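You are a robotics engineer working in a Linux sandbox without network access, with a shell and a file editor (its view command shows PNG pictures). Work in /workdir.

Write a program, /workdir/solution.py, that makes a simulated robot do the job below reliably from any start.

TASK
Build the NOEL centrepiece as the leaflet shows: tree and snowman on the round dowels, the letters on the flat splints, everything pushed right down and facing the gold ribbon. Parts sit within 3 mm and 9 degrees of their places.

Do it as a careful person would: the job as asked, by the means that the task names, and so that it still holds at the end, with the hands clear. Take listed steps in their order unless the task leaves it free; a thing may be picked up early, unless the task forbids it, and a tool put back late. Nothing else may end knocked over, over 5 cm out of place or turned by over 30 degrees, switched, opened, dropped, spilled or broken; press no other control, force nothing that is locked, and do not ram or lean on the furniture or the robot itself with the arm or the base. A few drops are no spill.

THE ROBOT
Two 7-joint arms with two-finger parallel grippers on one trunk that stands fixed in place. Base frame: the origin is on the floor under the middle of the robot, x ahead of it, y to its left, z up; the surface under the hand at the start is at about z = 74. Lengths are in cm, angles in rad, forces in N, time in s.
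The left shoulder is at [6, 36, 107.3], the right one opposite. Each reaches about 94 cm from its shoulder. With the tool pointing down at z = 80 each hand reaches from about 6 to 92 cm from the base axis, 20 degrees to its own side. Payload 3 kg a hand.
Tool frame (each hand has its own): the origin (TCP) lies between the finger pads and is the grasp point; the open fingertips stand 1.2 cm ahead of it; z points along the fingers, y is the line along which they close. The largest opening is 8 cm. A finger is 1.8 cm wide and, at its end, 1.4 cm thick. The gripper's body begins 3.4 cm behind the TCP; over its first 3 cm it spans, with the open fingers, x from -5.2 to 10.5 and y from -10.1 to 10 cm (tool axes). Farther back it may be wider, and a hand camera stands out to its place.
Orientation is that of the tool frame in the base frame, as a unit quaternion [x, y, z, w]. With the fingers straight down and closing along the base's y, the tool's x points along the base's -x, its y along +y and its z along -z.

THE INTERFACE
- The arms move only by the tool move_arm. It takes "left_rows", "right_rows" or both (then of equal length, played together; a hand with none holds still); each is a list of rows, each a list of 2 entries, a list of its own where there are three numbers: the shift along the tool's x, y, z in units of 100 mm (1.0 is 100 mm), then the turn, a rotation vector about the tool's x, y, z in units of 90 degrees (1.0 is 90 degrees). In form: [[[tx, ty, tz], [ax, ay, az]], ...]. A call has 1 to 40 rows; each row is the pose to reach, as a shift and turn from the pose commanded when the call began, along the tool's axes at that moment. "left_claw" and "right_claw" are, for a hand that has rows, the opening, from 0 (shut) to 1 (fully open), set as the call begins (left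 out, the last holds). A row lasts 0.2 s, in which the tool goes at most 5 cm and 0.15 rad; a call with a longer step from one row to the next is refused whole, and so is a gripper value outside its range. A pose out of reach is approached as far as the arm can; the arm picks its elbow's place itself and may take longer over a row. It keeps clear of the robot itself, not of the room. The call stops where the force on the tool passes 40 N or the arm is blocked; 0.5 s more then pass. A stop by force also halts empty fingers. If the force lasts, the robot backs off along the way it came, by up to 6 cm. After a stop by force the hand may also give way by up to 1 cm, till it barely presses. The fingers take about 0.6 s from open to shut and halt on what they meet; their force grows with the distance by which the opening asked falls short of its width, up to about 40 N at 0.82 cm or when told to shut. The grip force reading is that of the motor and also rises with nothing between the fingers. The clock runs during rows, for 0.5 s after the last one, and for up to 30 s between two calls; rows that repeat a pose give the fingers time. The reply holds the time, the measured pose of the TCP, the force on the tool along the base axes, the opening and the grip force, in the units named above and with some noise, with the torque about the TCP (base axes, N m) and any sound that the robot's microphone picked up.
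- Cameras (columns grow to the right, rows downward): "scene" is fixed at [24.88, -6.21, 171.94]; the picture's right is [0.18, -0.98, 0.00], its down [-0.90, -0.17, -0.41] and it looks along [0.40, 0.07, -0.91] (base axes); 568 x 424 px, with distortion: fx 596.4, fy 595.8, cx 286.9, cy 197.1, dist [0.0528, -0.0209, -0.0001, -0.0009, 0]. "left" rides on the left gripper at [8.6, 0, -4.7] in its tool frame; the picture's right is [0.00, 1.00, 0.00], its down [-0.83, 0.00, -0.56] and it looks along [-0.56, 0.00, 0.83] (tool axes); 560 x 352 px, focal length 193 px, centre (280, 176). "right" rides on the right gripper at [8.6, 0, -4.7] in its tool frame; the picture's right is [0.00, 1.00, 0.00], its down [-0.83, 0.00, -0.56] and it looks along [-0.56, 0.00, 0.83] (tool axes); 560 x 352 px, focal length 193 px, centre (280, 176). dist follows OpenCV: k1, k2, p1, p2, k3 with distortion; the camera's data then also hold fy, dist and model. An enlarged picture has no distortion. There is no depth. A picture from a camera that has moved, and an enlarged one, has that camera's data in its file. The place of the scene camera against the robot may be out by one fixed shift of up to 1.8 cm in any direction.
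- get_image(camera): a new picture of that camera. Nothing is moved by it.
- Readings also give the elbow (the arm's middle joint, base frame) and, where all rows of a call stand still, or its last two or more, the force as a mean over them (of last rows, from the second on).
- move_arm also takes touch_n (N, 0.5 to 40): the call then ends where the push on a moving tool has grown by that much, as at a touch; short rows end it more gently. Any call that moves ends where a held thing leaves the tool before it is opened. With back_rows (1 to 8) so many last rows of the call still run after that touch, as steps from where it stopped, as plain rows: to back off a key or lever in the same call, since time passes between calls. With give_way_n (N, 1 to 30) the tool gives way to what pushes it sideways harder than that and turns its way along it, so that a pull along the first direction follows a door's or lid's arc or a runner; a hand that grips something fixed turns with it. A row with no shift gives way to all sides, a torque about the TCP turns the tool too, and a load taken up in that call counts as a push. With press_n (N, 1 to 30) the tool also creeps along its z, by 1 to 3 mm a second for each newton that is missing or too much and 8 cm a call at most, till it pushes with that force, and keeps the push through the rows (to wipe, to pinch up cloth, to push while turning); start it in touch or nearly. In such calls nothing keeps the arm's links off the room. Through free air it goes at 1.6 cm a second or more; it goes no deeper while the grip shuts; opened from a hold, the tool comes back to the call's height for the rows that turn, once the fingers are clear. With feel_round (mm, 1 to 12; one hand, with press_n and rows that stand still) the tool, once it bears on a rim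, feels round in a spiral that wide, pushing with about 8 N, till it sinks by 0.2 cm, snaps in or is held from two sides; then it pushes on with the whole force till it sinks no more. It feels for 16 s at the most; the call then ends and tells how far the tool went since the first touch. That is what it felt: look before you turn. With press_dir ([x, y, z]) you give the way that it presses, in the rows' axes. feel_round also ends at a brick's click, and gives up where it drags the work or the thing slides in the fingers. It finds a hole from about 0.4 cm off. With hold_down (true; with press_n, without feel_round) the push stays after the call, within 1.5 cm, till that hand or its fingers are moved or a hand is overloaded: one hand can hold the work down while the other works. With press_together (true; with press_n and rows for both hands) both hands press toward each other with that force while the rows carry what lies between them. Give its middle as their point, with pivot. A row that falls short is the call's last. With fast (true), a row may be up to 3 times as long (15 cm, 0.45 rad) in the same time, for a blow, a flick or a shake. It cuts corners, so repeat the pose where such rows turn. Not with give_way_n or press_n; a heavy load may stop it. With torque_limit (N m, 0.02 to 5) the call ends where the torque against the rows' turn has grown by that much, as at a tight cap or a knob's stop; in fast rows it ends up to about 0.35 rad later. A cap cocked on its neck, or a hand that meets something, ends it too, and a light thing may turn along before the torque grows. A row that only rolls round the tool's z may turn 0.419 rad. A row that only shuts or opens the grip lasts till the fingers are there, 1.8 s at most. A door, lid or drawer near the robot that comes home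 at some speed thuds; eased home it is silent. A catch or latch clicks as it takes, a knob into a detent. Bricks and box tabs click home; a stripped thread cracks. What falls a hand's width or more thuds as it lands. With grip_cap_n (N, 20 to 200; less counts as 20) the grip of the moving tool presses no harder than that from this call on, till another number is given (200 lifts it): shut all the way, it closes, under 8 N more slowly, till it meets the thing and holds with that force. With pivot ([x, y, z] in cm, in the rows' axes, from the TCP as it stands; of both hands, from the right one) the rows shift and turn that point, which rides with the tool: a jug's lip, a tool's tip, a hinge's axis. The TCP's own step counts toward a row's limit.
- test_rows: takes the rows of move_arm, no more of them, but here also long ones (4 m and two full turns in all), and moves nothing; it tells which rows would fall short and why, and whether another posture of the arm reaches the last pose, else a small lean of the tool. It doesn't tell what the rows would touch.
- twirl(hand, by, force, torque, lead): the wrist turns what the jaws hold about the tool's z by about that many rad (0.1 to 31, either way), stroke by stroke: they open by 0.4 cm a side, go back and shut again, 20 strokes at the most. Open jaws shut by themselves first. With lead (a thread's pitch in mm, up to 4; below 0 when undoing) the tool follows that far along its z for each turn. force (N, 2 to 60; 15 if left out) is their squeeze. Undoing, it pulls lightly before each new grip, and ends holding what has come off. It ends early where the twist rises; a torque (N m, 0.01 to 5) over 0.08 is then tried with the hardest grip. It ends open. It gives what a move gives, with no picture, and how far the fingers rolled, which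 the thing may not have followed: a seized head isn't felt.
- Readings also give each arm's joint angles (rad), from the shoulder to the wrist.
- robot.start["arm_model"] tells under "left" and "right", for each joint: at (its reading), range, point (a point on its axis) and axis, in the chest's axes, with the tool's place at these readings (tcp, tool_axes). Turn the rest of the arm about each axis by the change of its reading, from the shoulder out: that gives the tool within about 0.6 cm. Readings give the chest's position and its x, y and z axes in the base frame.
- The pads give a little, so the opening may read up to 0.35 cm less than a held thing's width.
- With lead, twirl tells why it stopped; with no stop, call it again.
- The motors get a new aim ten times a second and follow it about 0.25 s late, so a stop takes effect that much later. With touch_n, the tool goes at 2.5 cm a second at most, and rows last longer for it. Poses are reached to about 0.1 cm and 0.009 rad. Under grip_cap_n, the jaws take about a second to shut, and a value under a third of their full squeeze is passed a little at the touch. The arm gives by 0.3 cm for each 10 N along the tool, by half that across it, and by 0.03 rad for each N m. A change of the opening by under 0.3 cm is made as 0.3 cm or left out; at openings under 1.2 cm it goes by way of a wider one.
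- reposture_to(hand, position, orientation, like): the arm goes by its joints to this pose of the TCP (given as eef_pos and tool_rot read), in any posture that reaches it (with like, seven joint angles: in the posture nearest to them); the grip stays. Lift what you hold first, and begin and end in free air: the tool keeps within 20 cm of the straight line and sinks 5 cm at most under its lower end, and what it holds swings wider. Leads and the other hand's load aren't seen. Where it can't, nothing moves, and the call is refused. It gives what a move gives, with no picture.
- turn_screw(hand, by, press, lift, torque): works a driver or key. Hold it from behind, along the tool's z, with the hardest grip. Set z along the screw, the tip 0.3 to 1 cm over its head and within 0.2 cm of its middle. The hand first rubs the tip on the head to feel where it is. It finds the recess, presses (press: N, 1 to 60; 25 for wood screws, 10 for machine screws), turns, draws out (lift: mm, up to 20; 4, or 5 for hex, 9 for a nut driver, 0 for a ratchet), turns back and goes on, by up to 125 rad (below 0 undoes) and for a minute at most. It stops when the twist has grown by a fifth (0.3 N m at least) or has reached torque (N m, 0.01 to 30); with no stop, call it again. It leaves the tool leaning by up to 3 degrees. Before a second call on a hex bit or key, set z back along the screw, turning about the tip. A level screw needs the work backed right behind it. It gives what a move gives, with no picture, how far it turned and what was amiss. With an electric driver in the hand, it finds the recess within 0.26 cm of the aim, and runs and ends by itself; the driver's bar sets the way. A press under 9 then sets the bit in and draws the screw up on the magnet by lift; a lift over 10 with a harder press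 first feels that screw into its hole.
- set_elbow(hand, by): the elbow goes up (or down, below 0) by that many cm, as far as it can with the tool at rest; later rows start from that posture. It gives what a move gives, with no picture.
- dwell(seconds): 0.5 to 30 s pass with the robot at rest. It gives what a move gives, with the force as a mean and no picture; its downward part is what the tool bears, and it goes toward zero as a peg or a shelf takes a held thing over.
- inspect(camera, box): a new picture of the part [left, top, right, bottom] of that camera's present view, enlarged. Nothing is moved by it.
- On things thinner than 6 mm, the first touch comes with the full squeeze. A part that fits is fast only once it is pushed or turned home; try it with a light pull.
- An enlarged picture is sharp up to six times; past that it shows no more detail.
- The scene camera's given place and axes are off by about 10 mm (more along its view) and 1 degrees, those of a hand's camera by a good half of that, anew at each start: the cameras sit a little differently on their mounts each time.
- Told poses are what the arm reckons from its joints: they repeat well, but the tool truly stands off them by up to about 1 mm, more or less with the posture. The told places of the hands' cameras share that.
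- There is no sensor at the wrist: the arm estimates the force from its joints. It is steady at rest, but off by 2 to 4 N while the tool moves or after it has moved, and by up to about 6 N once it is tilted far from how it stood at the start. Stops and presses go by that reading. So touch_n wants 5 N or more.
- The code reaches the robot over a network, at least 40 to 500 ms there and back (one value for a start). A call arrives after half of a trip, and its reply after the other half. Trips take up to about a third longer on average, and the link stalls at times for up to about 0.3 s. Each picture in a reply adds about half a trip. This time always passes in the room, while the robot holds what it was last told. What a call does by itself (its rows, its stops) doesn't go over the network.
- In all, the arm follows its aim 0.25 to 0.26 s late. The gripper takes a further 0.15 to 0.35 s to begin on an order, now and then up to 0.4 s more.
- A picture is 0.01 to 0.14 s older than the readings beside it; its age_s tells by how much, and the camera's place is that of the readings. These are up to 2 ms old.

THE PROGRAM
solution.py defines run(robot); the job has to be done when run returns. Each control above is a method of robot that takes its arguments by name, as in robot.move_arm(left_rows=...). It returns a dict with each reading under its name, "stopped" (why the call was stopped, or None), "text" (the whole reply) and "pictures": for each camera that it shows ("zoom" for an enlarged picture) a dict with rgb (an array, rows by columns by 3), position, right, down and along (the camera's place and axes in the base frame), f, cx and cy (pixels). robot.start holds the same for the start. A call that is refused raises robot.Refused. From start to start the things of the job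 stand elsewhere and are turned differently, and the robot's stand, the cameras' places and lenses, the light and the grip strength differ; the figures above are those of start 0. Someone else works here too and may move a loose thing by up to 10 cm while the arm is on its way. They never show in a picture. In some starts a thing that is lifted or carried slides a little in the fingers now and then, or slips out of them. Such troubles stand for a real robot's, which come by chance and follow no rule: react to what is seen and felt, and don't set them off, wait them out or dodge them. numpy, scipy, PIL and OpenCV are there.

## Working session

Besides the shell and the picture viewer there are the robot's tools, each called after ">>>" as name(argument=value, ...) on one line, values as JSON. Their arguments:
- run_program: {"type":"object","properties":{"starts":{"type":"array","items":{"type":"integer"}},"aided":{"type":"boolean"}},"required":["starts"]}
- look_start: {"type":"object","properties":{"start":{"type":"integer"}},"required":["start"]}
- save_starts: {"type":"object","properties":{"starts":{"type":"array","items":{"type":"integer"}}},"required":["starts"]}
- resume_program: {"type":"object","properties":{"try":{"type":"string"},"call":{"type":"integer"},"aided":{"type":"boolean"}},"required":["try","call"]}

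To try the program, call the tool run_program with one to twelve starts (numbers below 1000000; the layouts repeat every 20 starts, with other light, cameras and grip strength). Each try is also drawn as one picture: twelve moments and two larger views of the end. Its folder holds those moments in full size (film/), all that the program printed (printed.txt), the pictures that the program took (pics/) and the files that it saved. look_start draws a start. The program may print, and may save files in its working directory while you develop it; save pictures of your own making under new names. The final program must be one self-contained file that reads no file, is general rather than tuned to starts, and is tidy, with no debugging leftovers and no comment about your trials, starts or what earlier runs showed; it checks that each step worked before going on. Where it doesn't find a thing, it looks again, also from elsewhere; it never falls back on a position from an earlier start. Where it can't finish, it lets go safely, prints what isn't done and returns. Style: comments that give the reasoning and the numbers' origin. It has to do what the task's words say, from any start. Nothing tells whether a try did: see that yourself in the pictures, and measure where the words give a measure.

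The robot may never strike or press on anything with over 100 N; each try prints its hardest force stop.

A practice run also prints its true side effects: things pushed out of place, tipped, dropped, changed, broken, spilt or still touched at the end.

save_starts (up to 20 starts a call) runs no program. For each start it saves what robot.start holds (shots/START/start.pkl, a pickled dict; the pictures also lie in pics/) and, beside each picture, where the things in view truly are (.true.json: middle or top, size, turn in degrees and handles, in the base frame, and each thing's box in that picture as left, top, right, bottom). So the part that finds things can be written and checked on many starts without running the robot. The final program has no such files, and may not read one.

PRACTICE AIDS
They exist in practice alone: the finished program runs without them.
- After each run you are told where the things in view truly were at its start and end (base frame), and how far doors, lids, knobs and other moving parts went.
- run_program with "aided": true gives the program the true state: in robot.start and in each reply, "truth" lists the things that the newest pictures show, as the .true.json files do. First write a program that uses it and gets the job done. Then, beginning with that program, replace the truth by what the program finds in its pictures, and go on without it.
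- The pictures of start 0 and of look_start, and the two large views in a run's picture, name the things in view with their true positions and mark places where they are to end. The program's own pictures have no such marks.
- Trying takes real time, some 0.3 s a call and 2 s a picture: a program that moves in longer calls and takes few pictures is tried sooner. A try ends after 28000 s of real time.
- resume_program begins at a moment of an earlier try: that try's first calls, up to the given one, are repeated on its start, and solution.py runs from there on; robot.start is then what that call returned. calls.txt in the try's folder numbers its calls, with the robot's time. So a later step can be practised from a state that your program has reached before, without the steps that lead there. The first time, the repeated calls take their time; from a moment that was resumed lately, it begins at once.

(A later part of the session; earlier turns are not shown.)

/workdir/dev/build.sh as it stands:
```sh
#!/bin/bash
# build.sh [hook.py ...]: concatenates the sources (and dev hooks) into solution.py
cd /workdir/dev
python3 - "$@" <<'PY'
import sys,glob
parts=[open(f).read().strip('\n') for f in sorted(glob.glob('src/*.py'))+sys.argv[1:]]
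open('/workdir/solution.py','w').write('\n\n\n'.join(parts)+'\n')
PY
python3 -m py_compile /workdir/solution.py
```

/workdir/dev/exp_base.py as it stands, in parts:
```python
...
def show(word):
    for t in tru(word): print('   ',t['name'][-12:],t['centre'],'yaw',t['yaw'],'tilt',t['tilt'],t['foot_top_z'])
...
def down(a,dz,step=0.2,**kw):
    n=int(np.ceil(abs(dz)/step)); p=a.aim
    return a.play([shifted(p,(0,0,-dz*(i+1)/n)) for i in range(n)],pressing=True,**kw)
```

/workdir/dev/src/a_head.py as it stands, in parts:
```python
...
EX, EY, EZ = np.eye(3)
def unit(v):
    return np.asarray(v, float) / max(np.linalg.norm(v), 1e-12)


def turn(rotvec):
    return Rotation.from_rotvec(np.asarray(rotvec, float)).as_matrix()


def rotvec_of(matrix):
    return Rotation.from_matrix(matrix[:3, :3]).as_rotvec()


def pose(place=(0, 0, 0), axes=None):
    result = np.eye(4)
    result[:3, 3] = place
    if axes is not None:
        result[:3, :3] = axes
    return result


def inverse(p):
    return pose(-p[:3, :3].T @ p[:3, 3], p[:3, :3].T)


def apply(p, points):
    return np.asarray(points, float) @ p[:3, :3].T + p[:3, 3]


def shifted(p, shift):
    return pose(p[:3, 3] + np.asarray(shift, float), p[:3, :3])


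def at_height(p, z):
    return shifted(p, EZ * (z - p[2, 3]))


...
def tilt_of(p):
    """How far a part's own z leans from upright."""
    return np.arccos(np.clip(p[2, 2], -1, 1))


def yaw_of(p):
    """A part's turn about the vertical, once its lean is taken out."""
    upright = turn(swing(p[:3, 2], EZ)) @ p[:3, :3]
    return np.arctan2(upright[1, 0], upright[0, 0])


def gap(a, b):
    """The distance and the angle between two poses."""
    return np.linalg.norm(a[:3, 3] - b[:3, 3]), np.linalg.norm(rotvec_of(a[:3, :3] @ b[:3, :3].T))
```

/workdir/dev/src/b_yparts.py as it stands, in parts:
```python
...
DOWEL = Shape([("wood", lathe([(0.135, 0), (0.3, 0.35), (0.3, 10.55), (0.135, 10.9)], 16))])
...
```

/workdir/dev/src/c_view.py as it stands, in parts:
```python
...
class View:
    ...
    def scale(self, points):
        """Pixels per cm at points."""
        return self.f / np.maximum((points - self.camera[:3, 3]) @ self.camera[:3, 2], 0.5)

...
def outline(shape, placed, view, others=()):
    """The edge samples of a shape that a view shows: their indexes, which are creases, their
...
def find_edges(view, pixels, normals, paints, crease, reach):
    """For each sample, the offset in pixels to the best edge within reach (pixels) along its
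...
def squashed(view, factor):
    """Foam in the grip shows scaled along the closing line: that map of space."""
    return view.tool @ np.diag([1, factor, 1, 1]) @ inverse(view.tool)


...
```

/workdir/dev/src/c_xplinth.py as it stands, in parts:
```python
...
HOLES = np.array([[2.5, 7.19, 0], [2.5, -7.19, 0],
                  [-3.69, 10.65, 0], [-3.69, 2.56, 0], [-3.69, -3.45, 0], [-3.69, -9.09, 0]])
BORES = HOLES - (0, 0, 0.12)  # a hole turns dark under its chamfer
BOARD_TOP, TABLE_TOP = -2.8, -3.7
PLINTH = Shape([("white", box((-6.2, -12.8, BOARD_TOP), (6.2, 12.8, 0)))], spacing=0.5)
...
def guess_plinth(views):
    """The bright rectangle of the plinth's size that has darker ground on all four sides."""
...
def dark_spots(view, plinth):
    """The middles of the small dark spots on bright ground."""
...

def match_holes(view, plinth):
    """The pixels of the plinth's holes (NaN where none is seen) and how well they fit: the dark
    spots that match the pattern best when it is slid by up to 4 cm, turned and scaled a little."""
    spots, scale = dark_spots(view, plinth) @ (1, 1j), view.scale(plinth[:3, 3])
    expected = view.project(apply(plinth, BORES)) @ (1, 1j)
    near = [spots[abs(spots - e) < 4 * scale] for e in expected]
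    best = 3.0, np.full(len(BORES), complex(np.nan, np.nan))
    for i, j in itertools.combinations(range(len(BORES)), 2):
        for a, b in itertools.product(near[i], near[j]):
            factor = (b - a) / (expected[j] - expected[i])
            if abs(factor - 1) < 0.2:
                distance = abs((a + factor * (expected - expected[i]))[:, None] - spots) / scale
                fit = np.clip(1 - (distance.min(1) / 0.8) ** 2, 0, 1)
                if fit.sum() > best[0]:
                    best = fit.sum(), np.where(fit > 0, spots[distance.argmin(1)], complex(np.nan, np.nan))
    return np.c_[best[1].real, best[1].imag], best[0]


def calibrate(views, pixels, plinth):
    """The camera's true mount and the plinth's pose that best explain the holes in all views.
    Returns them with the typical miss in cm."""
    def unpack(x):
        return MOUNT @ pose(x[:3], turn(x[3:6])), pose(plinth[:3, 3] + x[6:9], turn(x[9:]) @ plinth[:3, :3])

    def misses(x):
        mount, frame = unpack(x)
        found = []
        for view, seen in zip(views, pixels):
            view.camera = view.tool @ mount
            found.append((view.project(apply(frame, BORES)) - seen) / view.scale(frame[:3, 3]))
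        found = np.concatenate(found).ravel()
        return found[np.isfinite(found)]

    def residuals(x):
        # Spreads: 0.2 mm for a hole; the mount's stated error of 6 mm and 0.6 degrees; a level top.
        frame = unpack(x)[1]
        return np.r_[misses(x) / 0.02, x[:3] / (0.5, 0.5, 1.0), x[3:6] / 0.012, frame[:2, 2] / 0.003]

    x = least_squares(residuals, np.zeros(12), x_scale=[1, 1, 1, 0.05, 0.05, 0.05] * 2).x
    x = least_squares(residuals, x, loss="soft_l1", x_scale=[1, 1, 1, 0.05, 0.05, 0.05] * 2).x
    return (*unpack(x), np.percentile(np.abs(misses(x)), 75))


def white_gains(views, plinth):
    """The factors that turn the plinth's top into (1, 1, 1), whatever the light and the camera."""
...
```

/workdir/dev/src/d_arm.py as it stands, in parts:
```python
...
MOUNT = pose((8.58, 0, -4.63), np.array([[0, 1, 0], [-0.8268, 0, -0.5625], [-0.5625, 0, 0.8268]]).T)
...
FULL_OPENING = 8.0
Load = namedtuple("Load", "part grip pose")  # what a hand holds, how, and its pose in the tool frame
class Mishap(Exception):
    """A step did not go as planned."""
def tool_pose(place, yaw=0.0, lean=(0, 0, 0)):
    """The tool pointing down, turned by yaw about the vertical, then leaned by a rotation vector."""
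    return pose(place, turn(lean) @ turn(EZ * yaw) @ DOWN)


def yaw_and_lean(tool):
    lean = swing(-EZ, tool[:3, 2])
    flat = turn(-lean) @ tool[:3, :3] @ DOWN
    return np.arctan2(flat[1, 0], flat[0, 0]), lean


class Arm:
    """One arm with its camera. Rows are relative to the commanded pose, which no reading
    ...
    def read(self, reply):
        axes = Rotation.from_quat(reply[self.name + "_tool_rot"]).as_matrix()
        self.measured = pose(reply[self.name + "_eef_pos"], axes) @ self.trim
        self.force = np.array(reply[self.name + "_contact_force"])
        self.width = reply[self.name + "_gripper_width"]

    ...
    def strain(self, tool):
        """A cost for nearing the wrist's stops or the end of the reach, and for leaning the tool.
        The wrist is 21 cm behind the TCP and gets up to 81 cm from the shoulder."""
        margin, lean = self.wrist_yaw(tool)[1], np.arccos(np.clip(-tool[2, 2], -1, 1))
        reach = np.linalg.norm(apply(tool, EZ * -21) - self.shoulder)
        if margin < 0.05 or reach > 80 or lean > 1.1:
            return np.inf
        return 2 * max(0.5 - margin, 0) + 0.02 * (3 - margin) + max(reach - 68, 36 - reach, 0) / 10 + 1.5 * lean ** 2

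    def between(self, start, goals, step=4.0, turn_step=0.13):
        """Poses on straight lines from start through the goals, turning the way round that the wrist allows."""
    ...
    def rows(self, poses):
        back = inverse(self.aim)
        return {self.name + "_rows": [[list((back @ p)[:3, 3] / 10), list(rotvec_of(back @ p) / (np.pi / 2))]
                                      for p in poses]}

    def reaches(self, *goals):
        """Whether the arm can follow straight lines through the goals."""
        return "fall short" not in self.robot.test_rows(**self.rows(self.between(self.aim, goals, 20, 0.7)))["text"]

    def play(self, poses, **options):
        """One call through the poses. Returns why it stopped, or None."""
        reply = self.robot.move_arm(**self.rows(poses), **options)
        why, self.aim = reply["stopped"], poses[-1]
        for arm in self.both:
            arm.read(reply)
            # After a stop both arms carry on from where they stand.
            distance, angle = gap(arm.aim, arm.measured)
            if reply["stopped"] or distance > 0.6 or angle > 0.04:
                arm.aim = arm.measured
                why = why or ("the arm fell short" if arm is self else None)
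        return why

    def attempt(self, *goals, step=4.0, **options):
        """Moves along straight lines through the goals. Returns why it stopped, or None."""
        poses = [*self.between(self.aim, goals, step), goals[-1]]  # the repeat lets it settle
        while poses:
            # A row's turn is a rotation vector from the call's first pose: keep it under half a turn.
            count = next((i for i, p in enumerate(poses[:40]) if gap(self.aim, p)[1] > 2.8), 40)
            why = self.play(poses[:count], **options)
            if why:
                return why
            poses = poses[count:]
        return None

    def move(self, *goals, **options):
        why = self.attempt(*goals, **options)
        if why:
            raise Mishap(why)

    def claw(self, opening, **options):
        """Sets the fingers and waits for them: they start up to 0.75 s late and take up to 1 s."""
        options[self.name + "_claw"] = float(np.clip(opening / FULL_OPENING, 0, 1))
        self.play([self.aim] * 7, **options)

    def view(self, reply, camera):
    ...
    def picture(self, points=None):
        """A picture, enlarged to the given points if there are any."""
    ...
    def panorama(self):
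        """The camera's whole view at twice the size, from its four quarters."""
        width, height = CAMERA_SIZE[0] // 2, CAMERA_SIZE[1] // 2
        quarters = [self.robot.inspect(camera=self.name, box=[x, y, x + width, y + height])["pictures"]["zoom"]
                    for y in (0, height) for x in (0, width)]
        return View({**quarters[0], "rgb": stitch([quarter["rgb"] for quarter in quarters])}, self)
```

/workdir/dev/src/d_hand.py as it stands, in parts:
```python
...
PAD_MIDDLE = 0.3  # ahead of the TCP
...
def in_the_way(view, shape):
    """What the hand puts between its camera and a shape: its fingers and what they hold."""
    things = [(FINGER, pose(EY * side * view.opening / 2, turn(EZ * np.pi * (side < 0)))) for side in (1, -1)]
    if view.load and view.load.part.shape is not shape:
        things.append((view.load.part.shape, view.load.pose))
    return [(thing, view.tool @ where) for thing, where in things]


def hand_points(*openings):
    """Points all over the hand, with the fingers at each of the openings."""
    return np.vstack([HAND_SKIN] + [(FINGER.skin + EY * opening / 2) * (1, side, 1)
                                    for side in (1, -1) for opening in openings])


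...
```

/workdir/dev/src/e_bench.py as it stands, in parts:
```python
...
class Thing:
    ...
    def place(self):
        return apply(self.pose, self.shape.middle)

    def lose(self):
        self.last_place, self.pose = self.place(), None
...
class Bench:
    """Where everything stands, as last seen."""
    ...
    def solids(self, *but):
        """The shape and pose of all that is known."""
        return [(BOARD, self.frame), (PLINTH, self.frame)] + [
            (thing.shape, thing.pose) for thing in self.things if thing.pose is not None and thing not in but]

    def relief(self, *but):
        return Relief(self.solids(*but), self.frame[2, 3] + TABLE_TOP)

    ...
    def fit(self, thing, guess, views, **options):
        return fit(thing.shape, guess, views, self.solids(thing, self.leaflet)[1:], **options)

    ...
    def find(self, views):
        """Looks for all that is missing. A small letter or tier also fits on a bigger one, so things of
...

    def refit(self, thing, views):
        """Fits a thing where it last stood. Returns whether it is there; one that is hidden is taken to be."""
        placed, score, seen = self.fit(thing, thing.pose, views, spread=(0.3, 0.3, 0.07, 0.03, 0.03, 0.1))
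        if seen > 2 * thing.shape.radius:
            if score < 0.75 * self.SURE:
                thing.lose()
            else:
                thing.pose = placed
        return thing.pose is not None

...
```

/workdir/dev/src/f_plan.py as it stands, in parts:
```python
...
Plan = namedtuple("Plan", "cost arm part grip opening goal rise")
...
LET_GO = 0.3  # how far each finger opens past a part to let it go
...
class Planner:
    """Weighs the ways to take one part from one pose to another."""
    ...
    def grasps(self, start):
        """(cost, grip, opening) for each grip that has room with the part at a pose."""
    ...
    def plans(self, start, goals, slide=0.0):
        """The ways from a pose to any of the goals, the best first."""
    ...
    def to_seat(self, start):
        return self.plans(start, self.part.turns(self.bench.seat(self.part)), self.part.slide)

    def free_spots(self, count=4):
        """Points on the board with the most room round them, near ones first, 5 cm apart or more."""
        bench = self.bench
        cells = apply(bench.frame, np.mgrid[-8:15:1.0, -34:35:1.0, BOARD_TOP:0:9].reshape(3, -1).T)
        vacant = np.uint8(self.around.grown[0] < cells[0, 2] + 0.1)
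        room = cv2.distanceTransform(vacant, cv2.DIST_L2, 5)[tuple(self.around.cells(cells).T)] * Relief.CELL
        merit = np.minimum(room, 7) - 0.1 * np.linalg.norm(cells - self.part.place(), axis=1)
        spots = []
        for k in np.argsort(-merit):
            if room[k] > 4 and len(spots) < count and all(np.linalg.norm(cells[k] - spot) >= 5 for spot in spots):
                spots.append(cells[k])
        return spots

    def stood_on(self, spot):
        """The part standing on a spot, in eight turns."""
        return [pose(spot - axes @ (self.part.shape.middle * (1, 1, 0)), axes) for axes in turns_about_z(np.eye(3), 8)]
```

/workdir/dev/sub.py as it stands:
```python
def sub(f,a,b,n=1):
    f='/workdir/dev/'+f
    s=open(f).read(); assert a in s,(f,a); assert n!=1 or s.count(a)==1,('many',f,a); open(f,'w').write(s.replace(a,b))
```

```bash
cd /workdir/dev
python3 - <<'E'
from sub import sub
sub('src/d_arm.py','''        return 2 * max(0.5 - margin, 0) + 0.02 * (3 - margin) + max(reach - 68, 36 - reach, 0) / 10 + 1.5 * lean ** 2
''','''        return (2 * max(0.5 - margin, 0) - 0.02 * margin + 0.1 * max(reach - 68, 36 - reach, 0) + 0.01 * reach
                + 1.5 * lean ** 2)
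''')
sub('src/d_arm.py','''        return "fall short" not in self.robot.test_rows(**self.rows(self.between(self.aim, goals, 20, 0.7)))["text"]
''','''        try:
            return "fall short" not in self.robot.test_rows(**self.rows(self.between(self.aim, goals, 20, 0.7)))["text"]
        except self.robot.Refused:
            return False
''')
sub('src/d_arm.py','''    def attempt(self, *goals, step=4.0, **options):
        """Moves along straight lines through the goals. Returns why it stopped, or None."""
''','''    def attempt(self, *goals, step=4.0, opening=None, **options):
        """Moves along straight lines through the goals. Returns why it stopped, or None."""
        if opening is not None:
            options[self.name + "_claw"] = float(opening / FULL_OPENING)
''')
sub('src/d_arm.py','''        options[self.name + "_claw"] = float(np.clip(opening / FULL_OPENING, 0, 1))
        self.play([self.aim] * 7, **options)
''','''        self.attempt(*[self.aim] * 6, opening=opening, **options)
''')
E
cat > src/g_job.py <<'E'
# ---------------------------------------------------------------- the job

BERTH = 1.5  # what the hand and its load keep from all things on their way
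HOVER = 6.0  # from here the camera shows a part with its neighbours
TOUCH_FORCE = 8.0  # twice the error of the force reading
# Hand poses for calibration, over the plinth: x, y to the arm's side, z, yaw to that side, pitch.
# Turns about all axes tell the camera's place on the hand from the plinth's place.
CALIBRATION = ((-8, 9, 17, 0, 0), (0, 5, 17, 1.2, 0), (3, 0, 16, 0, 0.3), (-1, -9, 16, -0.2, 0),
               (-7, 0, 16, 0, -0.35), (0, -5, 17, -1.3, 0), (2, 0, 17, -2.9, 0))
# Where to aim again after a miss: a slot takes its splint from 1.1 mm across and 2 mm along.
NUDGES = ((0, 0, 0), (0, 0, 0), (0.13, 0, 0), (-0.13, 0, 0), (0, 0.22, 0), (0, -0.22, 0))


def viewpoint(target, yaw, back, height):
    """The tool pose that has the camera so far back from and over a target."""
    tool = tool_pose((0, 0, 0), yaw)
    return shifted(tool, target + turn(EZ * yaw) @ (-back, 0, height) - apply(tool, MOUNT[:3, 3]))


def around(points, margin):
    """The points, each moved out by a margin along every axis."""
    return (np.reshape(points, (-1, 1, 3)) + margin * np.vstack([np.eye(3), -np.eye(3)])).reshape(-1, 3)


class Job:
    def __init__(self, robot):
        self.arms = []
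        self.arms += [Arm(robot, name, self.arms) for name in ("left", "right")]
        self.bench = None

    # ------------------------------------------------------------ getting about

    def route(self, arm, start, goal, load, relief):
        """Up, across as low as is clear, and down."""
        points = hand_points(arm.width, load.grip.width if load else FULL_OPENING)
        if load:
            points = np.vstack([points, apply(load.pose, load.part.shape.skin)])
        path = [start, *arm.between(start, [goal], 1.0, 0.08)]
        height = BERTH + max(p[2, 3] + relief.rise(apply(p, points), BERTH) for p in path)
        return [at_height(p, max(p[2, 3], height)) for p in (start, goal)]

    def over(self, arm, goal):
        """The way from here to a goal, or to as near over it as is clear."""
        return self.route(arm, arm.aim, goal, arm.load, self.bench.relief())

    def park(self, arm):
        """Puts a hand high and out to its side, where the other arm never needs the room."""
        home = tool_pose((36, 44 * arm.side, 112))
        if gap(arm.aim, home)[0] > 2:
            arm.move(*self.over(arm, home) if self.bench else (at_height(arm.aim, 108), home))

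    def call(self, arm):
        """Makes room for an arm."""
        for other in self.arms:
            if other is not arm:
                self.park(other)

    # ------------------------------------------------------------ looking

    def find_plinth(self):
        for x, y in ((36, 24), (46, 20), (30, 30)):
            for arm in self.arms:
                arm.move(at_height(arm.aim, 112), tool_pose((x, y * arm.side, 112)))
            plinth = guess_plinth([arm.picture() for arm in self.arms])
            if plinth is not None:
                yield plinth

    def calibrate(self, arm, plinth):
        """Finds the camera's mount and white from the plinth's holes. Returns the plinth's pose, or None."""
        self.call(arm)
        views, pixels = [], []
        for x, y, z, yaw, pitch in CALIBRATION:
            goal = tool_pose(plinth[:3, 3] + (x, y * arm.side, z), yaw * arm.side, EY * pitch)
            if arm.reaches(goal):
                arm.move(goal)
                views.append(arm.picture(around(apply(plinth, PLINTH.corners * (1, 1, 0)), 0.5)))
        # The plinth's outline looks the same from both ends; its holes don't.
        flips = [(p, [match_holes(view, p) for view in views]) for p in (plinth, plinth @ pose(axes=turn(EZ * np.pi)))]
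        plinth, matches = max(flips, key=lambda flip: sum(score for _, score in flip[1]))
        pixels = [holes for holes, _ in matches]
        if np.isfinite(pixels).sum() < 2 * 20:
            return None
        mount, plinth, miss = calibrate(views, pixels, plinth)
        if miss > 0.08:
            return None
        arm.mount, arm.gains = mount, white_gains(views, plinth)
        return plinth

    def look_round(self, arm, target, back=14, height=30, turned=0.0):
        """Wide views of a place from four sides."""
        self.call(arm)
        views = []
        for yaw in (-3.0, -1.55, 0, 1.4):
            goal = viewpoint(target, (yaw + turned) * arm.side, back, height)
            way = self.over(arm, goal) if self.bench else [at_height(arm.aim, goal[2, 3]), goal]
            if arm.reaches(*way):
                arm.move(*way)
                views.append(arm.panorama())
        return views

    def prepare(self):
        """Calibrates both cameras on the plinth, and finds everything else with them."""
        for guess in self.find_plinth():
            views, plinths = [], []
            for arm in self.arms:
                plinths.append(self.calibrate(arm, guess))
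                if plinths[-1] is None:
                    break
                views += self.look_round(arm, apply(plinths[-1], (4, 0, BOARD_TOP)) + EY * 23 * arm.side)
            else:
                self.bench = Bench(pose(np.mean(plinths, 0)[:3, 3], plinths[0][:3, :3]))
                self.bench.find(views)
                return
        raise Mishap("the plinth was not found")

    def find_missing(self):
        """Looks for what is missing: where it was last, then all over, from new sides each time."""
        bench = self.bench
        sides = [apply(bench.frame, (4, y, BOARD_TOP)) for y in (23, -23, 0)]
        for turned, back, height in ((0, 14, 30), (0.5, 11, 26), (-0.5, 16, 34)):
            missing = [thing for thing in bench.things if thing.pose is None]
            last = [np.r_[thing.last_place[:2], sides[0][2]] for thing in missing if thing.last_place is not None]
            for target in last[:1] + sides:
                if all(thing.pose is not None for thing in missing):
                    return
                arm = min(self.arms, key=lambda arm: np.linalg.norm(arm.shoulder - target))
                bench.find(self.look_round(arm, target, back, height, turned))

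    def views_of(self, arm, points, tool):
        """Close views of points from both sides of a tool pose. The arm keeps its posture, so its
        small errors are the same in these views as in the work that follows."""
        views = []
        for side in (4, -4):
            way = self.over(arm, shifted(tool, side * unit(tool[:3, 1] * (1, 1, 0))))
            if arm.reaches(*way):
                arm.move(*way)
                views.append(arm.picture(points))
        return views

    def in_hand(self, arm):
        """The pose of the held part in the tool frame. It may have slid or tipped between the pads."""
        part, grip, last = arm.load
        view = arm.picture(around(apply(arm.measured @ last, part.shape.corners), 0.8))
        # The pads give: the opening reads 1.7 mm under what the pictures show.
        squash = (min((arm.width + 0.17) / grip.width, 1), 0.04) if part.foam else (1, 1e-4)
        pads, best = pose(EZ * PAD_MIDDLE), (None, 0)
        for slid, tipped in itertools.product((0, 0.6, -0.6, 1.2), (0, 0.2, -0.2)):
            guess = shifted(view.tool @ pads @ pose(axes=turn(EY * tipped)) @ inverse(pads) @ last, -EZ * slid)
            placed, score, _ = self.bench.fit(
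                part, guess, [view], spread=(0.15, 0.08, 0.12, 0.02, 0.06, 0.05), axes=view.tool[:3, :3],
                pivot=apply(inverse(last), EZ * PAD_MIDDLE), squash=squash, slack=1e-3)
            best = max(best, (inverse(view.tool) @ placed, score), key=lambda entry: entry[1])
            if best[1] > 0.6:
                break
        if best[1] < 0.3 or arm.width < 0.08:
            raise Mishap("it is not in the hand")
        distance, angle = gap(best[0], last)
        if distance > 0.3 or angle > 0.1:
            arm.load = Load(part, grip, best[0])
        return best[0]

    def sight(self, arm, part, hover):
        """Where a part's hole opens, or its peg ends, as this hand sees it."""
        bench, peg = self.bench, part.peg
        mouth = apply(bench.frame, part.seat + EZ * part.depth)
        views = self.views_of(arm, around(mouth, 2.5 if peg else 1.5), hover)
        if peg:
            placed, score, _ = bench.fit(peg, peg.pose, views, spread=(0.3, 0.3, 0.1, 0.03, 0.03, 0.05),
                                         pivot=EZ * peg.height, slack=0.02)
            if score < 0.3:
                peg.lose()
                raise Mishap(f"{peg.name} is not in its place")
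            peg.pose = placed
            return apply(placed, EZ * peg.height)
        seen = [hole_near(view, mouth) for view in views]
        return np.mean([point for point in seen if point is not None] or [mouth], 0)

    def examine(self, arm, part):
        """Looks at a part on its seat from the front. It is done if it sits as it should."""
        bench, guess = self.bench, part.pose
        views = self.views_of(arm, around(apply(guess, part.shape.corners), 1.0), viewpoint(part.place(), 0, 11, 13))
        fits = [bench.fit(part, shifted(guess, EZ * z), views, spread=(0.25, 0.25, 0.3, 0.05, 0.05, 0.15), slack=0.02)
                for z in np.arange(0, part.slide + 1.1, 0.5)]
        placed, score, _ = max(fits, key=lambda entry: entry[1])
        if score < 0.35:
            part.lose()
            raise Mishap("it is not on its seat")
        part.pose = placed
        faults = bench.faults(part, placed)
        part.done = not faults
        if faults:
            raise Mishap("it is " + " and ".join(faults))

    # ------------------------------------------------------------ handling

    def feasible(self, plans, limit=np.inf):
        """The best of the plans that its arm can follow all the way."""
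        tried = []
        for plan in plans:
            arm, part = plan.arm, plan.part
            grasp, release = part.pose @ plan.grip.tool, shifted(plan.goal @ plan.grip.tool, EZ * plan.rise)
            if plan.cost > limit or len(tried) == 15:
                break
            if any(other is arm and gap(grasp, a)[1] + gap(release, b)[1] < 0.2 for other, a, b in tried):
                continue
            tried.append((arm, grasp, release))
            self.call(arm)
            load, hover = Load(part, plan.grip, inverse(plan.grip.tool)), shifted(release, EZ * (part.depth + 4 - plan.rise))
            if arm.reaches(*self.over(arm, shifted(grasp, EZ * HOVER)), grasp,
                           *self.route(arm, grasp, hover, load, self.bench.relief(part)), release):
                return plan
        return None

    def next_step(self, part):
        """The plan that seats a part or, failing that, makes this easier: standing the part
        elsewhere, or a neighbour that is in the fingers' way."""
        planner = Planner(self.bench, self.arms, part)
        direct = planner.to_seat(part.pose)
        for limit in (3.2, np.inf):
            plan = self.feasible(direct, limit)
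            for spot in planner.free_spots() if not plan and part.stances else ():
                onward = [(planner.to_seat(goal)[:1], goal) for goal in planner.stood_on(spot)]
                steps = [step._replace(cost=max(step.cost, after[0].cost) + 0.1 * after[0].cost)
                         for after, goal in onward if after for step in planner.plans(part.pose, [goal])[:10]]
                plan = self.feasible(sorted(steps, key=lambda step: step.cost), limit - 0.3)
                if plan:
                    break
            loose = [other for other in self.bench.parts if other.stances and not other.done and other is not part
                     and other.pose is not None and np.linalg.norm(other.place() - part.place()) < 9]
            for other in sorted(loose, key=lambda other: np.linalg.norm(other.place() - part.place())) if not plan else ():
                mover = Planner(self.bench, self.arms, other)
                goals = [goal for spot in mover.free_spots(8) if np.linalg.norm(spot - part.place()) > 10
                         for goal in mover.stood_on(spot)]
                plan = self.feasible(mover.plans(other.pose, goals), limit)
                if plan:
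                    break
            if plan:
                return plan
        raise Mishap("there is no room for a grip")

    def pick(self, plan):
        arm, part, grip, bench = plan.arm, plan.part, plan.grip, self.bench
        arm.move(*self.over(arm, shifted(part.pose @ grip.tool, EZ * HOVER)), opening=plan.opening)
        # Someone may have moved things meanwhile: look before going down, and again before closing.
        wide, views = arm.picture(), [arm.picture(around(apply(part.pose, part.shape.corners), 1.5))]
        near = [other for other in bench.parts if other is not part and not other.done and other.pose is not None
                and np.linalg.norm(other.place() - part.place()) < 14]
        if not all([bench.refit(part, views), *(bench.refit(other, [wide], False) for other in near)]):
            raise Mishap("something has been moved")
        if not any(free is grip for _, free, _ in Planner(bench, self.arms, part).grasps(part.pose)):
            raise Mishap("the grip has no room")
        grasp = part.pose @ grip.tool
        arm.move(at_height(grasp, arm.aim[2, 3]), shifted(grasp, EZ * 4))
        if arm.attempt(grasp, step=0.5, touch_n=TOUCH_FORCE) and arm.measured[2, 3] > grasp[2, 3] + 0.2:
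            raise Mishap("the fingers met something")
        views.append(arm.picture(around(apply(part.pose, part.shape.corners), 0.8)))
        if not bench.refit(part, views):
            raise Mishap("it has moved")
        shift = (part.pose @ grip.tool - arm.measured)[:3, 3] * (1, 1, 0)
        if np.linalg.norm(shift) > 0.08:
            arm.move(shifted(arm.aim, shift), step=0.3)
        held = inverse(arm.measured) @ part.pose
        arm.claw(grip.shut, grip_cap_n=200 if grip.shut else 20)
        # The jaws centre the part and square it to the pads.
        slid = (held @ grip.tool)[:3, 3] * (1, 0, 1)
        arm.load = Load(part, grip, pose(slid) @ inverse(grip.tool))
        part.lose()
        arm.move(shifted(arm.aim, EZ * 3), step=0.5, touch_n=2 * TOUCH_FORCE)
        arm.move(*self.over(arm, arm.aim))
        self.in_hand(arm)

    def lower(self, arm, goal, step):
        """Lowers the held part to a pose, or till it touches. Returns how far over that pose it stays."""
        why = arm.attempt(goal @ inverse(self.held), step=step, touch_n=TOUCH_FORCE)
        if why and "left the tool" in why:
            raise Mishap(why)
        self.held = self.in_hand(arm)
        return (arm.measured @ self.held)[2, 3] - goal[2, 3]

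    def let_go(self, arm, placed):
        part, grip, _ = arm.load
        arm.claw(grip.width + 2 * LET_GO)
        part.pose, arm.load = placed, None
        arm.move(shifted(arm.aim, EZ * 3), step=0.8)

    def insert(self, plan):
        arm, part, seat = plan.arm, plan.part, plan.goal
        planner = Planner(self.bench, self.arms, part)
        for nudge in NUDGES:
            hover = shifted(seat @ inverse(arm.load.pose), EZ * (part.depth + 4))
            entry = pose(self.sight(arm, part, hover) + self.bench.frame[:3, :3] @ nudge, seat[:3, :3])
            arm.move(*self.over(arm, hover))
            for height in (1.2, 0.35):
                self.held = self.in_hand(arm)
                arm.move(shifted(entry, EZ * height) @ inverse(self.held), step=1.5, touch_n=TOUCH_FORCE)
            # A loose dowel is drawn upright by what goes onto it; a splint stays as it was seen.
            end = seat if part.peg and part.peg.shape is DOWEL else at_height(entry, seat[2, 3])
            rise = planner.release(end @ inverse(self.held), plan.grip, part.slide)[1]
            if rise > part.slide + 0.3:
                raise Mishap("it has slid too far in the fingers")
            if self.lower(arm, shifted(entry, -EZ * 0.7), 0.12) < 0.3:
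                # Where the hand has room, go 1 mm past the seat: the arm's give makes that 3 N.
                if self.lower(arm, shifted(end, EZ * (min(rise, part.slide) or -0.1)), 0.25) < 0.35:
                    self.let_go(arm, end)
                    return self.examine(arm, part)
            arm.move(at_height(arm.aim, hover[2, 3]), step=1.0)
        raise Mishap("it won't go on")

    def set_down(self, plan):
        arm = plan.arm
        arm.move(*self.over(arm, plan.goal @ inverse(arm.load.pose)))
        self.held = self.in_hand(arm)
        arm.move(shifted(plan.goal, EZ * 0.8) @ inverse(self.held), step=1.5)
        self.lower(arm, shifted(plan.goal, -EZ * 0.05), 0.2)
        self.let_go(arm, plan.goal)

    def recover(self):
        """After a mishap: lifts the hands clear, and stands what they still hold on a free spot."""
        for arm in self.arms:
            try:
                arm.move(*self.over(arm, arm.aim))
                if arm.load:
                    part, grip, _ = arm.load
                    part.last_place = arm.measured[:3, 3]
                    held = self.in_hand(arm)
                    planner = Planner(self.bench, [arm], part)
                    goals = [goal for spot in planner.free_spots() for goal in planner.stood_on(spot)]
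                    for goal in sorted(goals, key=lambda goal: sum(planner.release(goal @ inverse(held), grip, 0.3)[2])):
                        if arm.reaches(*self.over(arm, goal @ inverse(held)), goal @ inverse(held)):
                            self.set_down(Plan(0, arm, part, grip, 0, goal, 0))
                            break
            except Mishap:
                pass
            if arm.load:
                arm.claw(FULL_OPENING)
                arm.load = None

    def build(self, part):
        """Works on one part until it is done. Returns whether it is."""
        for _ in range(10):
            try:
                self.find_missing()
                if part.pose is None:
                    break
                plan = self.next_step(part)
                self.pick(plan)
                if plan.part is part and gap(plan.goal, self.bench.seat(part))[0] < 0.01:
                    self.insert(plan)
                    return True
                self.set_down(plan)
            except Mishap as mishap:
                print(f"{part.name}: {mishap}")
                self.recover()
        return False

    def work(self):
        self.prepare()
        for part in self.bench.parts:
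            if not self.build(part):
                break
        for arm in self.arms:
            self.park(arm)
        undone = [part.name for part in self.bench.parts if not part.done]
        print("Not done: " + ", ".join(undone) if undone else "The centrepiece is built.")


def run(robot):
    Job(robot).work()
E
python3 - <<'E'
from sub import sub
sub('src/e_bench.py','''    def refit(self, thing, views):
        """Fits a thing where it last stood. Returns whether it is there; one that is hidden is taken to be."""
        placed, score, seen = self.fit(thing, thing.pose, views, spread=(0.3, 0.3, 0.07, 0.03, 0.03, 0.1))
        if seen > 2 * thing.shape.radius:
            if score < 0.75 * self.SURE:
                thing.lose()
            else:
                thing.pose = placed
''','''    def refit(self, thing, views, close=True):
        """Fits a thing where it last stood. Returns whether it is there; one that is hidden is taken to be."""
        placed, score, seen = self.fit(thing, thing.pose, views, spread=(0.3, 0.3, 0.07, 0.03, 0.03, 0.1), slack=0.02)
        if seen > 2 * thing.shape.radius:
            if score < 0.75 * self.SURE:
                thing.lose()
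            elif close or gap(placed, thing.pose)[0] > 0.3:
                thing.pose = placed
''')
sub('src/c_xplinth.py','''def match_holes(''','''def hole_near(view, mouth):
    """The point, level with a hole's supposed mouth, where the view shows a hole within 4 mm of it; or None."""
    bore, eye = mouth + BORES[0] - HOLES[0], view.camera[:3, 3]
    for spot in dark_spots(view, pose(mouth)):
        ray = view.camera[:3, :3] @ (*(spot - view.middle) / view.f, 1)
        off = eye + ray * (bore - eye)[2] / ray[2] - bore
        if np.linalg.norm(off) < 0.4:
            return mouth + off
    return None


def match_holes(''')
sub('src/f_plan.py','''np.linalg.norm(cells - self.part.place(), axis=1)''','''np.linalg.norm(cells - self.part.place(), axis=1)''')
sub('src/e_bench.py','''        return apply(self.pose, self.shape.middle)

    def lose''','''        """Where its middle is, or was last."""
        return self.last_place if self.pose is None else apply(self.pose, self.shape.middle)

    def lose''')
E
cat > hook_log.py <<'E'
# ---- dev hook: logging
import pickle, time, os, traceback
np.set_printoptions(precision=2,suppress=True,linewidth=200)
LOG=open('log.txt','w'); ST=dict(t=0,calls=0,n=0,truth=[]); FITS=[]
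def log(*a): print('%4d %5.0f'%(ST['calls'],ST['t']),*a,file=LOG,flush=True)
class Spy:
    def __init__(s,r): s.r=r; s.start=r.start; s.Refused=r.Refused
    def __getattr__(s,k):
        f=getattr(s.r,k)
        def g(**kw):
            ST['calls']+=1
            r=f(**kw)
            ST['t']=r.get('time_s',ST['t'])
            if r.get('truth'): ST['truth']=r['truth']
            if k=='move_arm':
                n='left' if 'left_rows' in kw else 'right'
                tail=[l for l in r['text'].split('\n') if 'heard' in l or 'sound' in l]
                if r['stopped'] or tail: log('   STOP',r['stopped'],tail,r[n+'_eef_pos'],r[n+'_contact_force'])
            if k=='test_rows' and 'short' in r['text']: log('   test',r['text'][:170])
            return r
        return g
def draw(shape,placed,view,others=(),warp=np.eye(4)):
    img=np.ascontiguousarray(np.uint8(np.clip(view.rgb,0,255)))
    index,crease,points,pixels,normals=outline(shape,warp@placed,view,[*others,*in_the_way(view,shape)])
    if len(index)<2: return img
    off,sure=find_edges(view,pixels,normals,shape.paints[index],crease,0.08*np.median(view.scale(points)))
    for p,s in zip(pixels,sure):
        cv2.circle(img,tuple(int(round(x)) for x in p*16),24,(0,255,255) if s>0.5 else (255,0,255),-1,cv2.LINE_AA,4)
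    return img
_bfit=Bench.fit
def bfit(self,thing,guess,views,**o):
    r=_bfit(self,thing,guess,views,**o); FITS.append((thing,guess,views,o,r,self.solids(thing,self.leaflet)[1:])); return r
Bench.fit=bfit
def dump(tag,thing):
    F=[f for f in FITS if f[0] is thing]
    if not F: return ''
    thing,guess,views,o,(X,sc,seen),others=max(F,key=lambda f:f[4][1]); ST['n']+=1
    name='%03d_%s_%s'%(ST['n'],tag,thing.name[4:].replace("'s ",'_').replace(' ','_'))
    os.makedirs('ov',exist_ok=True)
    if views: cv2.imwrite('ov/'+name+'.jpg',np.hstack([draw(thing.shape,X,v,others,squashed(v,o.get('squash',(1,))[0])) for v in views[:2]])[...,::-1])
    pickle.dump(dict(guess=guess,X=X,o=o,thing=thing.name,others=[(t.name,t.pose) for t in JOB[0].bench.things if t.pose is not None and t is not thing],frame=JOB[0].bench.frame,
        views=[dict(tool=v.tool,camera=v.camera,f=v.f,middle=v.middle,jpg=cv2.imencode('.png',np.uint8(np.clip(v.rgb,0,255)))[1],opening=v.opening,gains=v.gains,load=v.load and (v.load.part.name,v.load.pose)) for v in views]),open('ov/'+name+'.pkl','wb'))
    d=apply(X,thing.shape.middle)-apply(guess,thing.shape.middle)
    return '[%d] sc %.2f seen %.0f d %s r %s n%d'%(ST['n'],sc,seen,d,np.degrees(rotvec_of(X@inverse(guess))).round(1),len(F))
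def wrapm(cls,name,after=None,before=None):
    f=getattr(cls,name)
    def g(self,*a,**k):
        if before: before(self,*a,**k)
        try: r=f(self,*a,**k)
        except Mishap as e:
            if after: after(self,'MISHAP',*a,**k)
            log('  MISHAP',name,e); raise
        if after: after(self,r,*a,**k)
        return r
    setattr(cls,name,g)
def clear(*a,**k): FITS.clear()
def say(p):
    g=p.grip.tool; y,l=yaw_and_lean(p.goal@g); y0,l0=yaw_and_lean(p.part.pose@g)
    return f"{p.part.name} {p.arm.name} cost {p.cost:.2f} w {p.grip.width:.1f} open {p.opening:.1f} at {(g[:3,3]+.3*g[:3,2]).round(1)} from {p.part.place().round(1)} yaw {np.degrees(y0):.0f} to {p.goal[:3,3].round(1)} yaw {np.degrees(y):.0f} lean {np.degrees(l[:2]).round()} rise {p.rise:.2f}"
def ih(s,r,arm):
    rel='' if isinstance(r,str) else 'rel %s %s'%(((r@arm.load.grip.tool)@pose(EZ*.3))[:3,3]-EZ*.3,np.degrees(rotvec_of(r@arm.load.grip.tool)).round(1))
    log('   hand w',arm.width,rel,dump('hand',arm.load.part).split(' d ')[0],'n',len(FITS),'z %.2f'%arm.measured[2,3],'F',arm.force)
wrapm(Job,'in_hand',ih,clear)
wrapm(Job,'sight',lambda s,r,arm,part,h: log('   sight',r if isinstance(r,str) else r-apply(s.bench.frame,part.seat+EZ*part.depth),dump('peg',part.peg) if part.peg else ''),clear)
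wrapm(Job,'examine',lambda s,r,arm,part: log('  examine',part.name,'' if part.pose is None else (apply(inverse(s.bench.frame),part.place())-part.seat-part.shape.middle,'yaw %.1f tilt %.1f'%(np.degrees(yaw_of(part.pose)),np.degrees(tilt_of(part.pose)))),dump('exam',part).split(' d ')[0]),clear)
wrapm(Job,'pick',None,lambda s,p: log('PICK',say(p)))
wrapm(Job,'lower',lambda s,r,arm,g,st: log('   lower',r if isinstance(r,str) else '%.2f lat %s'%(r,(arm.measured@s.held-g)[:2,3])))
wrapm(Job,'next_step'); wrapm(Job,'insert'); wrapm(Job,'set_down')
wrapm(Job,'calibrate',lambda s,r,arm,p: log('calib',arm.name,r if r is None or isinstance(r,str) else r[:3,3]))
def rf(s,r,thing,views,close=True):
    if close or not r: log('   refit',thing.name,r,dump('refit',thing))
wrapm(Bench,'refit',rf,clear)
def fnd(s,r,views):
    log('find: missing',[t.name for t in s.things if t.pose is None],'found',[(t.name,t.place().round(1).tolist(),round(np.degrees(tilt_of(t.pose)))) for t in ST['miss'] if t.pose is not None] if len(ST['miss'])<6 else '','cpu %.0f'%(time.process_time()-ST['c']))
    if len(ST['miss'])<6 or any(t.pose is None for t in s.things):
        ST['n']+=1; os.makedirs('ov',exist_ok=True)
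        pickle.dump(dict(missing=[t.name for t in ST['miss']],poses=[t.pose for t in s.things],done=[p.done for p in s.parts],frame=s.frame,views=[dict(tool=v.tool,camera=v.camera,f=v.f,middle=v.middle,jpg=cv2.imencode('.jpg',np.uint8(np.clip(v.rgb,0,255)),[1,97])[1],opening=v.opening,gains=v.gains,load=None) for v in views]),open('ov/%03d_find.pkl'%ST['n'],'wb'))
    FITS.clear()
def fnd0(s,views): ST['miss']=[t for t in s.things if t.pose is None]; ST['c']=time.process_time()
wrapm(Bench,'find',fnd,fnd0)
def checkpoint(s,part):
    pickle.dump(dict(frame=s.bench.frame,poses=[t.pose for t in s.bench.things],done=[p.done for p in s.bench.parts],arms=[(a.mount,a.gains,a.trim,a.aim) for a in s.arms],call=ST['calls']),open('state_%02d.pkl'%s.bench.parts.index(part),'wb'))
    log('== BUILD',s.bench.parts.index(part),part.name)
wrapm(Job,'build',None,checkpoint)
JOB=[]
def run(robot):
    job=Job(Spy(robot)); JOB.append(job); t0=time.time()
    if robot.start['time_s']>1:
        S=pickle.load(open(open('/workdir/dev/resume.txt').read().strip(),'rb'))
        def prepare():
            job.bench=Bench(S['frame'])
            for t,p in zip(job.bench.things,S['poses']): t.pose=p
            for t,d in zip(job.bench.parts,S['done']): t.done=d
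            for a,v in zip(job.arms,S['arms']): a.mount,a.gains,a.trim,a.aim=v; a.read(robot.start)
        job.prepare=prepare
    job.work()
    log('END cpu %.0f real %.0f'%(time.process_time(),time.time()-t0))
E
python3 - <<'E'
from sub import sub
sub('src/g_job.py','''            if not self.build(part):''','''            if not part.done and not self.build(part):''')
E
./build.sh hook_log.py
```

```text
(no output)
```

>>> run_program(starts=[4])

```text
start 4: the program crashed; ended at 285 s after 239 calls; force stops 0; side effects: none; picture: runs/020_start4/film.png
truly, at the start (base frame, cm): round bamboo dowel middle [59.1, 18.9, 80.4], turned -90.0 degrees; round bamboo dowel middle [59.1, 15.0, 80.4], turned -90.0 degrees; flat bamboo splint middle [39.3, 21.8, 76.5], turned -90.0 degrees; flat bamboo splint middle [39.3, 19.2, 76.5], turned -90.0 degrees; largest green tree tier middle [50.8, 9.0, 75.9], turned -90.0 degrees; large green tree tier middle [34.9, 27.8, 75.9], turned 79.0 degrees; small green tree tier middle [33.3, -0.6, 75.7], turned -169.0 degrees; smallest green tree tier middle [42.8, 8.8, 75.9], turned -90.0 degrees; gold tree star middle [62.3, 13.7, 77.1], turned 97.0 degrees; snowman body middle [68.3, -35.5, 76.2], turned -165.0 degrees; snowman head middle [54.7, -34.7, 76.6], turned -124.0 degrees; black snowman hat middle [60.2, -46.2, 75.9], turned 101.0 degrees; red letter n middle [49.2, -43.6, 78.0], turned 164.0 degrees; red letter o middle [43.5, -29.1, 78.0], turned -63.0 degrees; red letter e middle [35.9, -46.1, 78.0], turned 28.0 degrees; red letter l middle [50.8, -27.9, 78.0], turned 93.0 degrees
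truly, at the end (base frame, cm): round bamboo dowel middle [59.1, 18.9, 80.4], turned -90.0 degrees; round bamboo dowel middle [55.2, 2.3, 76.8], turned -74.0 degrees; flat bamboo splint middle [39.3, 14.0, 76.5], turned -90.0 degrees; largest green tree tier middle [50.8, 9.0, 75.9], turned -90.0 degrees; large green tree tier middle [34.9, 27.8, 75.9], turned 79.0 degrees; small green tree tier middle [33.3, -0.6, 75.7], turned -169.0 degrees; smallest green tree tier middle [42.8, 8.8, 75.9], turned -90.0 degrees; gold tree star middle [62.3, 13.7, 77.1], turned 97.0 degrees; snowman body middle [68.3, -35.5, 76.2], turned -165.0 degrees; snowman head middle [54.7, -34.7, 76.6], turned -124.0 degrees; black snowman hat middle [60.2, -46.2, 75.9], turned 101.0 degrees; red letter n middle [49.2, -43.6, 78.0], turned 164.0 degrees; red letter o middle [43.5, -29.1, 78.0], turned -63.0 degrees; red letter e middle [35.9, -46.1, 78.0], turned 28.0 degrees; red letter l middle [50.8, -27.9, 78.0], turned 93.0 degrees; centrepiece leaflet middle [78.0, -5.6, 87.3], turned -92.0 degrees
the tree's dowel: the arm fell short
the tree's dowel: the arm fell short
the tree's dowel: the arm fell short
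the tree's dowel: the arm fell short
the tree's dowel: the arm fell short
the tree's dowel: something has been moved
the tree's dowel: the arm fell short
Traceback (most recent call last):
  File "solution.py", line 1559, in build
    self.find_missing()
    ~~~~~~~~~~~~~~~~~^^
  File "solution.py", line 1344, in find_missing
    bench.find(self.look_round(arm, target, back, height, turned))
               ~~~~~~~~~~~~~~~^^^^^^^^^^^^^^^^^^^^^^^^^^^^^^^^^^^
  File "solution.py", line 1314, in look_round
    arm.move(*way)
    ~~~~~~~~^^^^^^
  File "solution.py", line 811, in move
    raise Mishap(why)
<run_path>.Mishap: the arm fell short

During handling of the above exception, another exception occurred:

Traceback (most recent call last):
  File "solution.py", line 1683, in run
    job.work()
    ~~~~~~~~^^
  File "solution.py", line 1576, in work
    if not part.done and not self.build(part):
                             ~~~~~~~~~~^^^^^^
  File "solution.py", line 1636, in g
    try: r=f(self,*a,**k)
           ~^^^^^^^^^^^^^
  File "solution.py", line 1570, in build
    self.recover()
    ~~~~~~~~~~~~^^
  File "solution.py", line 1538, in recover
    arm.move(*self.over(arm, arm.aim))
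    ~~~~~~~~^^^^^^^^^^^^^^^^^^^^^^^^^^
  File "solution.py", line 809, in move
    why = self.attempt(*goals, **options)
  File "solution.py", line 802, in attempt
    why = self.play(poses[:count], **options)
  File "solution.py", line 783, in play
    reply = self.robot.move_arm(**self.rows(poses), **options)
  File "solution.py", line 1599, in g
    r=f(**kw)
Refused: row 1 steps farther than a row can; nothing moved
```

```bash
cd /workdir/runs/020_start4; cut -c1-260 log.txt; tail -30 calls.txt | tr '\n' ';'
```

```text
  26    30 calib left [45.89 -9.95 77.6 ]
  72    72 calib right [ 45.89 -10.04  77.69]
  96    88 find: missing [] found  cpu 57
  96    88 == BUILD 0 the tree's dowel
  98   122 PICK the tree's dowel left cost 1.03 w 0.6 open 2.0 at [0.  0.  8.8] from [59.1 15.  80.2] yaw -61 to [48.4 -2.8 75.5] yaw -90 lean [ 0. -0.] rise 0.00
 101   126    refit the tree's dowel True [1] sc 0.92 seen 18 d [-0.04  0.05  0.02] r [0.4 0.4 1.1] n1
 104   131    refit the tree's dowel True [2] sc 0.91 seen 34 d [-0.02  0.03  0.01] r [0.2 0.1 0.4] n1
 109   138    hand w 0.54 rel [0.02 0.   0.06] [ 0.2 -0.5 -0.1] [3] sc 0.96 seen 16 n 1 z 88.02 F [ 1.5 -0.2  0. ]
 111   140    sight MISHAP 
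 111   140   MISHAP sight the arm fell short
 111   140   MISHAP insert the arm fell short
 113   142    hand w 0.54 rel [0.02 0.   0.08] [ 0.1 -0.5  0.1] [4] sc 0.97 seen 16 n 1 z 91.40 F [-0.3  0.2  0.5]
 115   144   MISHAP set_down the arm fell short
 148   179 find: missing ["the tree's dowel"] found [] cpu 0
 177   217    test right hand would fall short: row 3 (row 3: joint 1, 7 at its end (1 is at the shoulder); short by 1.6 cm and 0.279 rad; another posture of the arm reaches the last pose)
 177   217 find: missing ["the tree's dowel"] found [] cpu 0
 203   242 find: missing ["the tree's dowel"] found [] cpu 0
 229   267 find: missing [] found [("the tree's dowel", [58.8, 15.2, 80.3], 2)] cpu 0
 231   272 PICK the tree's dowel left cost 1.02 w 0.6 open 2.0 at [0.  0.  8.8] from [58.8 15.2 80.3] yaw -60 to [48.4 -2.8 75.5] yaw -90 lean [ 0. -0.] rise 0.00
 234   278    refit the tree's dowel False [9] sc 0.10 seen 18 d [0.1  0.08 0.  ] r [ 0.4 -0.7  0.4] n1
 234   278   MISHAP pick something has been moved
209 254.1 s inspect;210 254.3 s inspect;211 254.6 s inspect;212 254.8 s test_rows;213 258.3 s move_arm;214 258.4 s inspect;215 258.6 s inspect;216 258.8 s inspect;217 259.1 s inspect;218 259.3 s test_rows;219 262.8 s move_arm;220 262.9 s inspect;221 263.1 s inspect;222 263.3 s inspect;223 263.5 s inspect;224 263.8 s test_rows;225 267.0 s move_arm;226 267.2 s inspect;227 267.4 s inspect;228 267.6 s inspect;229 267.8 s inspect;230 272.3 s move_arm;231 272.6 s test_rows;232 277.5 s move_arm;233 277.6 s get_image;234 277.8 s inspect;235 279.3 s move_arm;236 280.6 s move_arm;237 280.7 s test_rows;238 285.2 s move_arm;
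```

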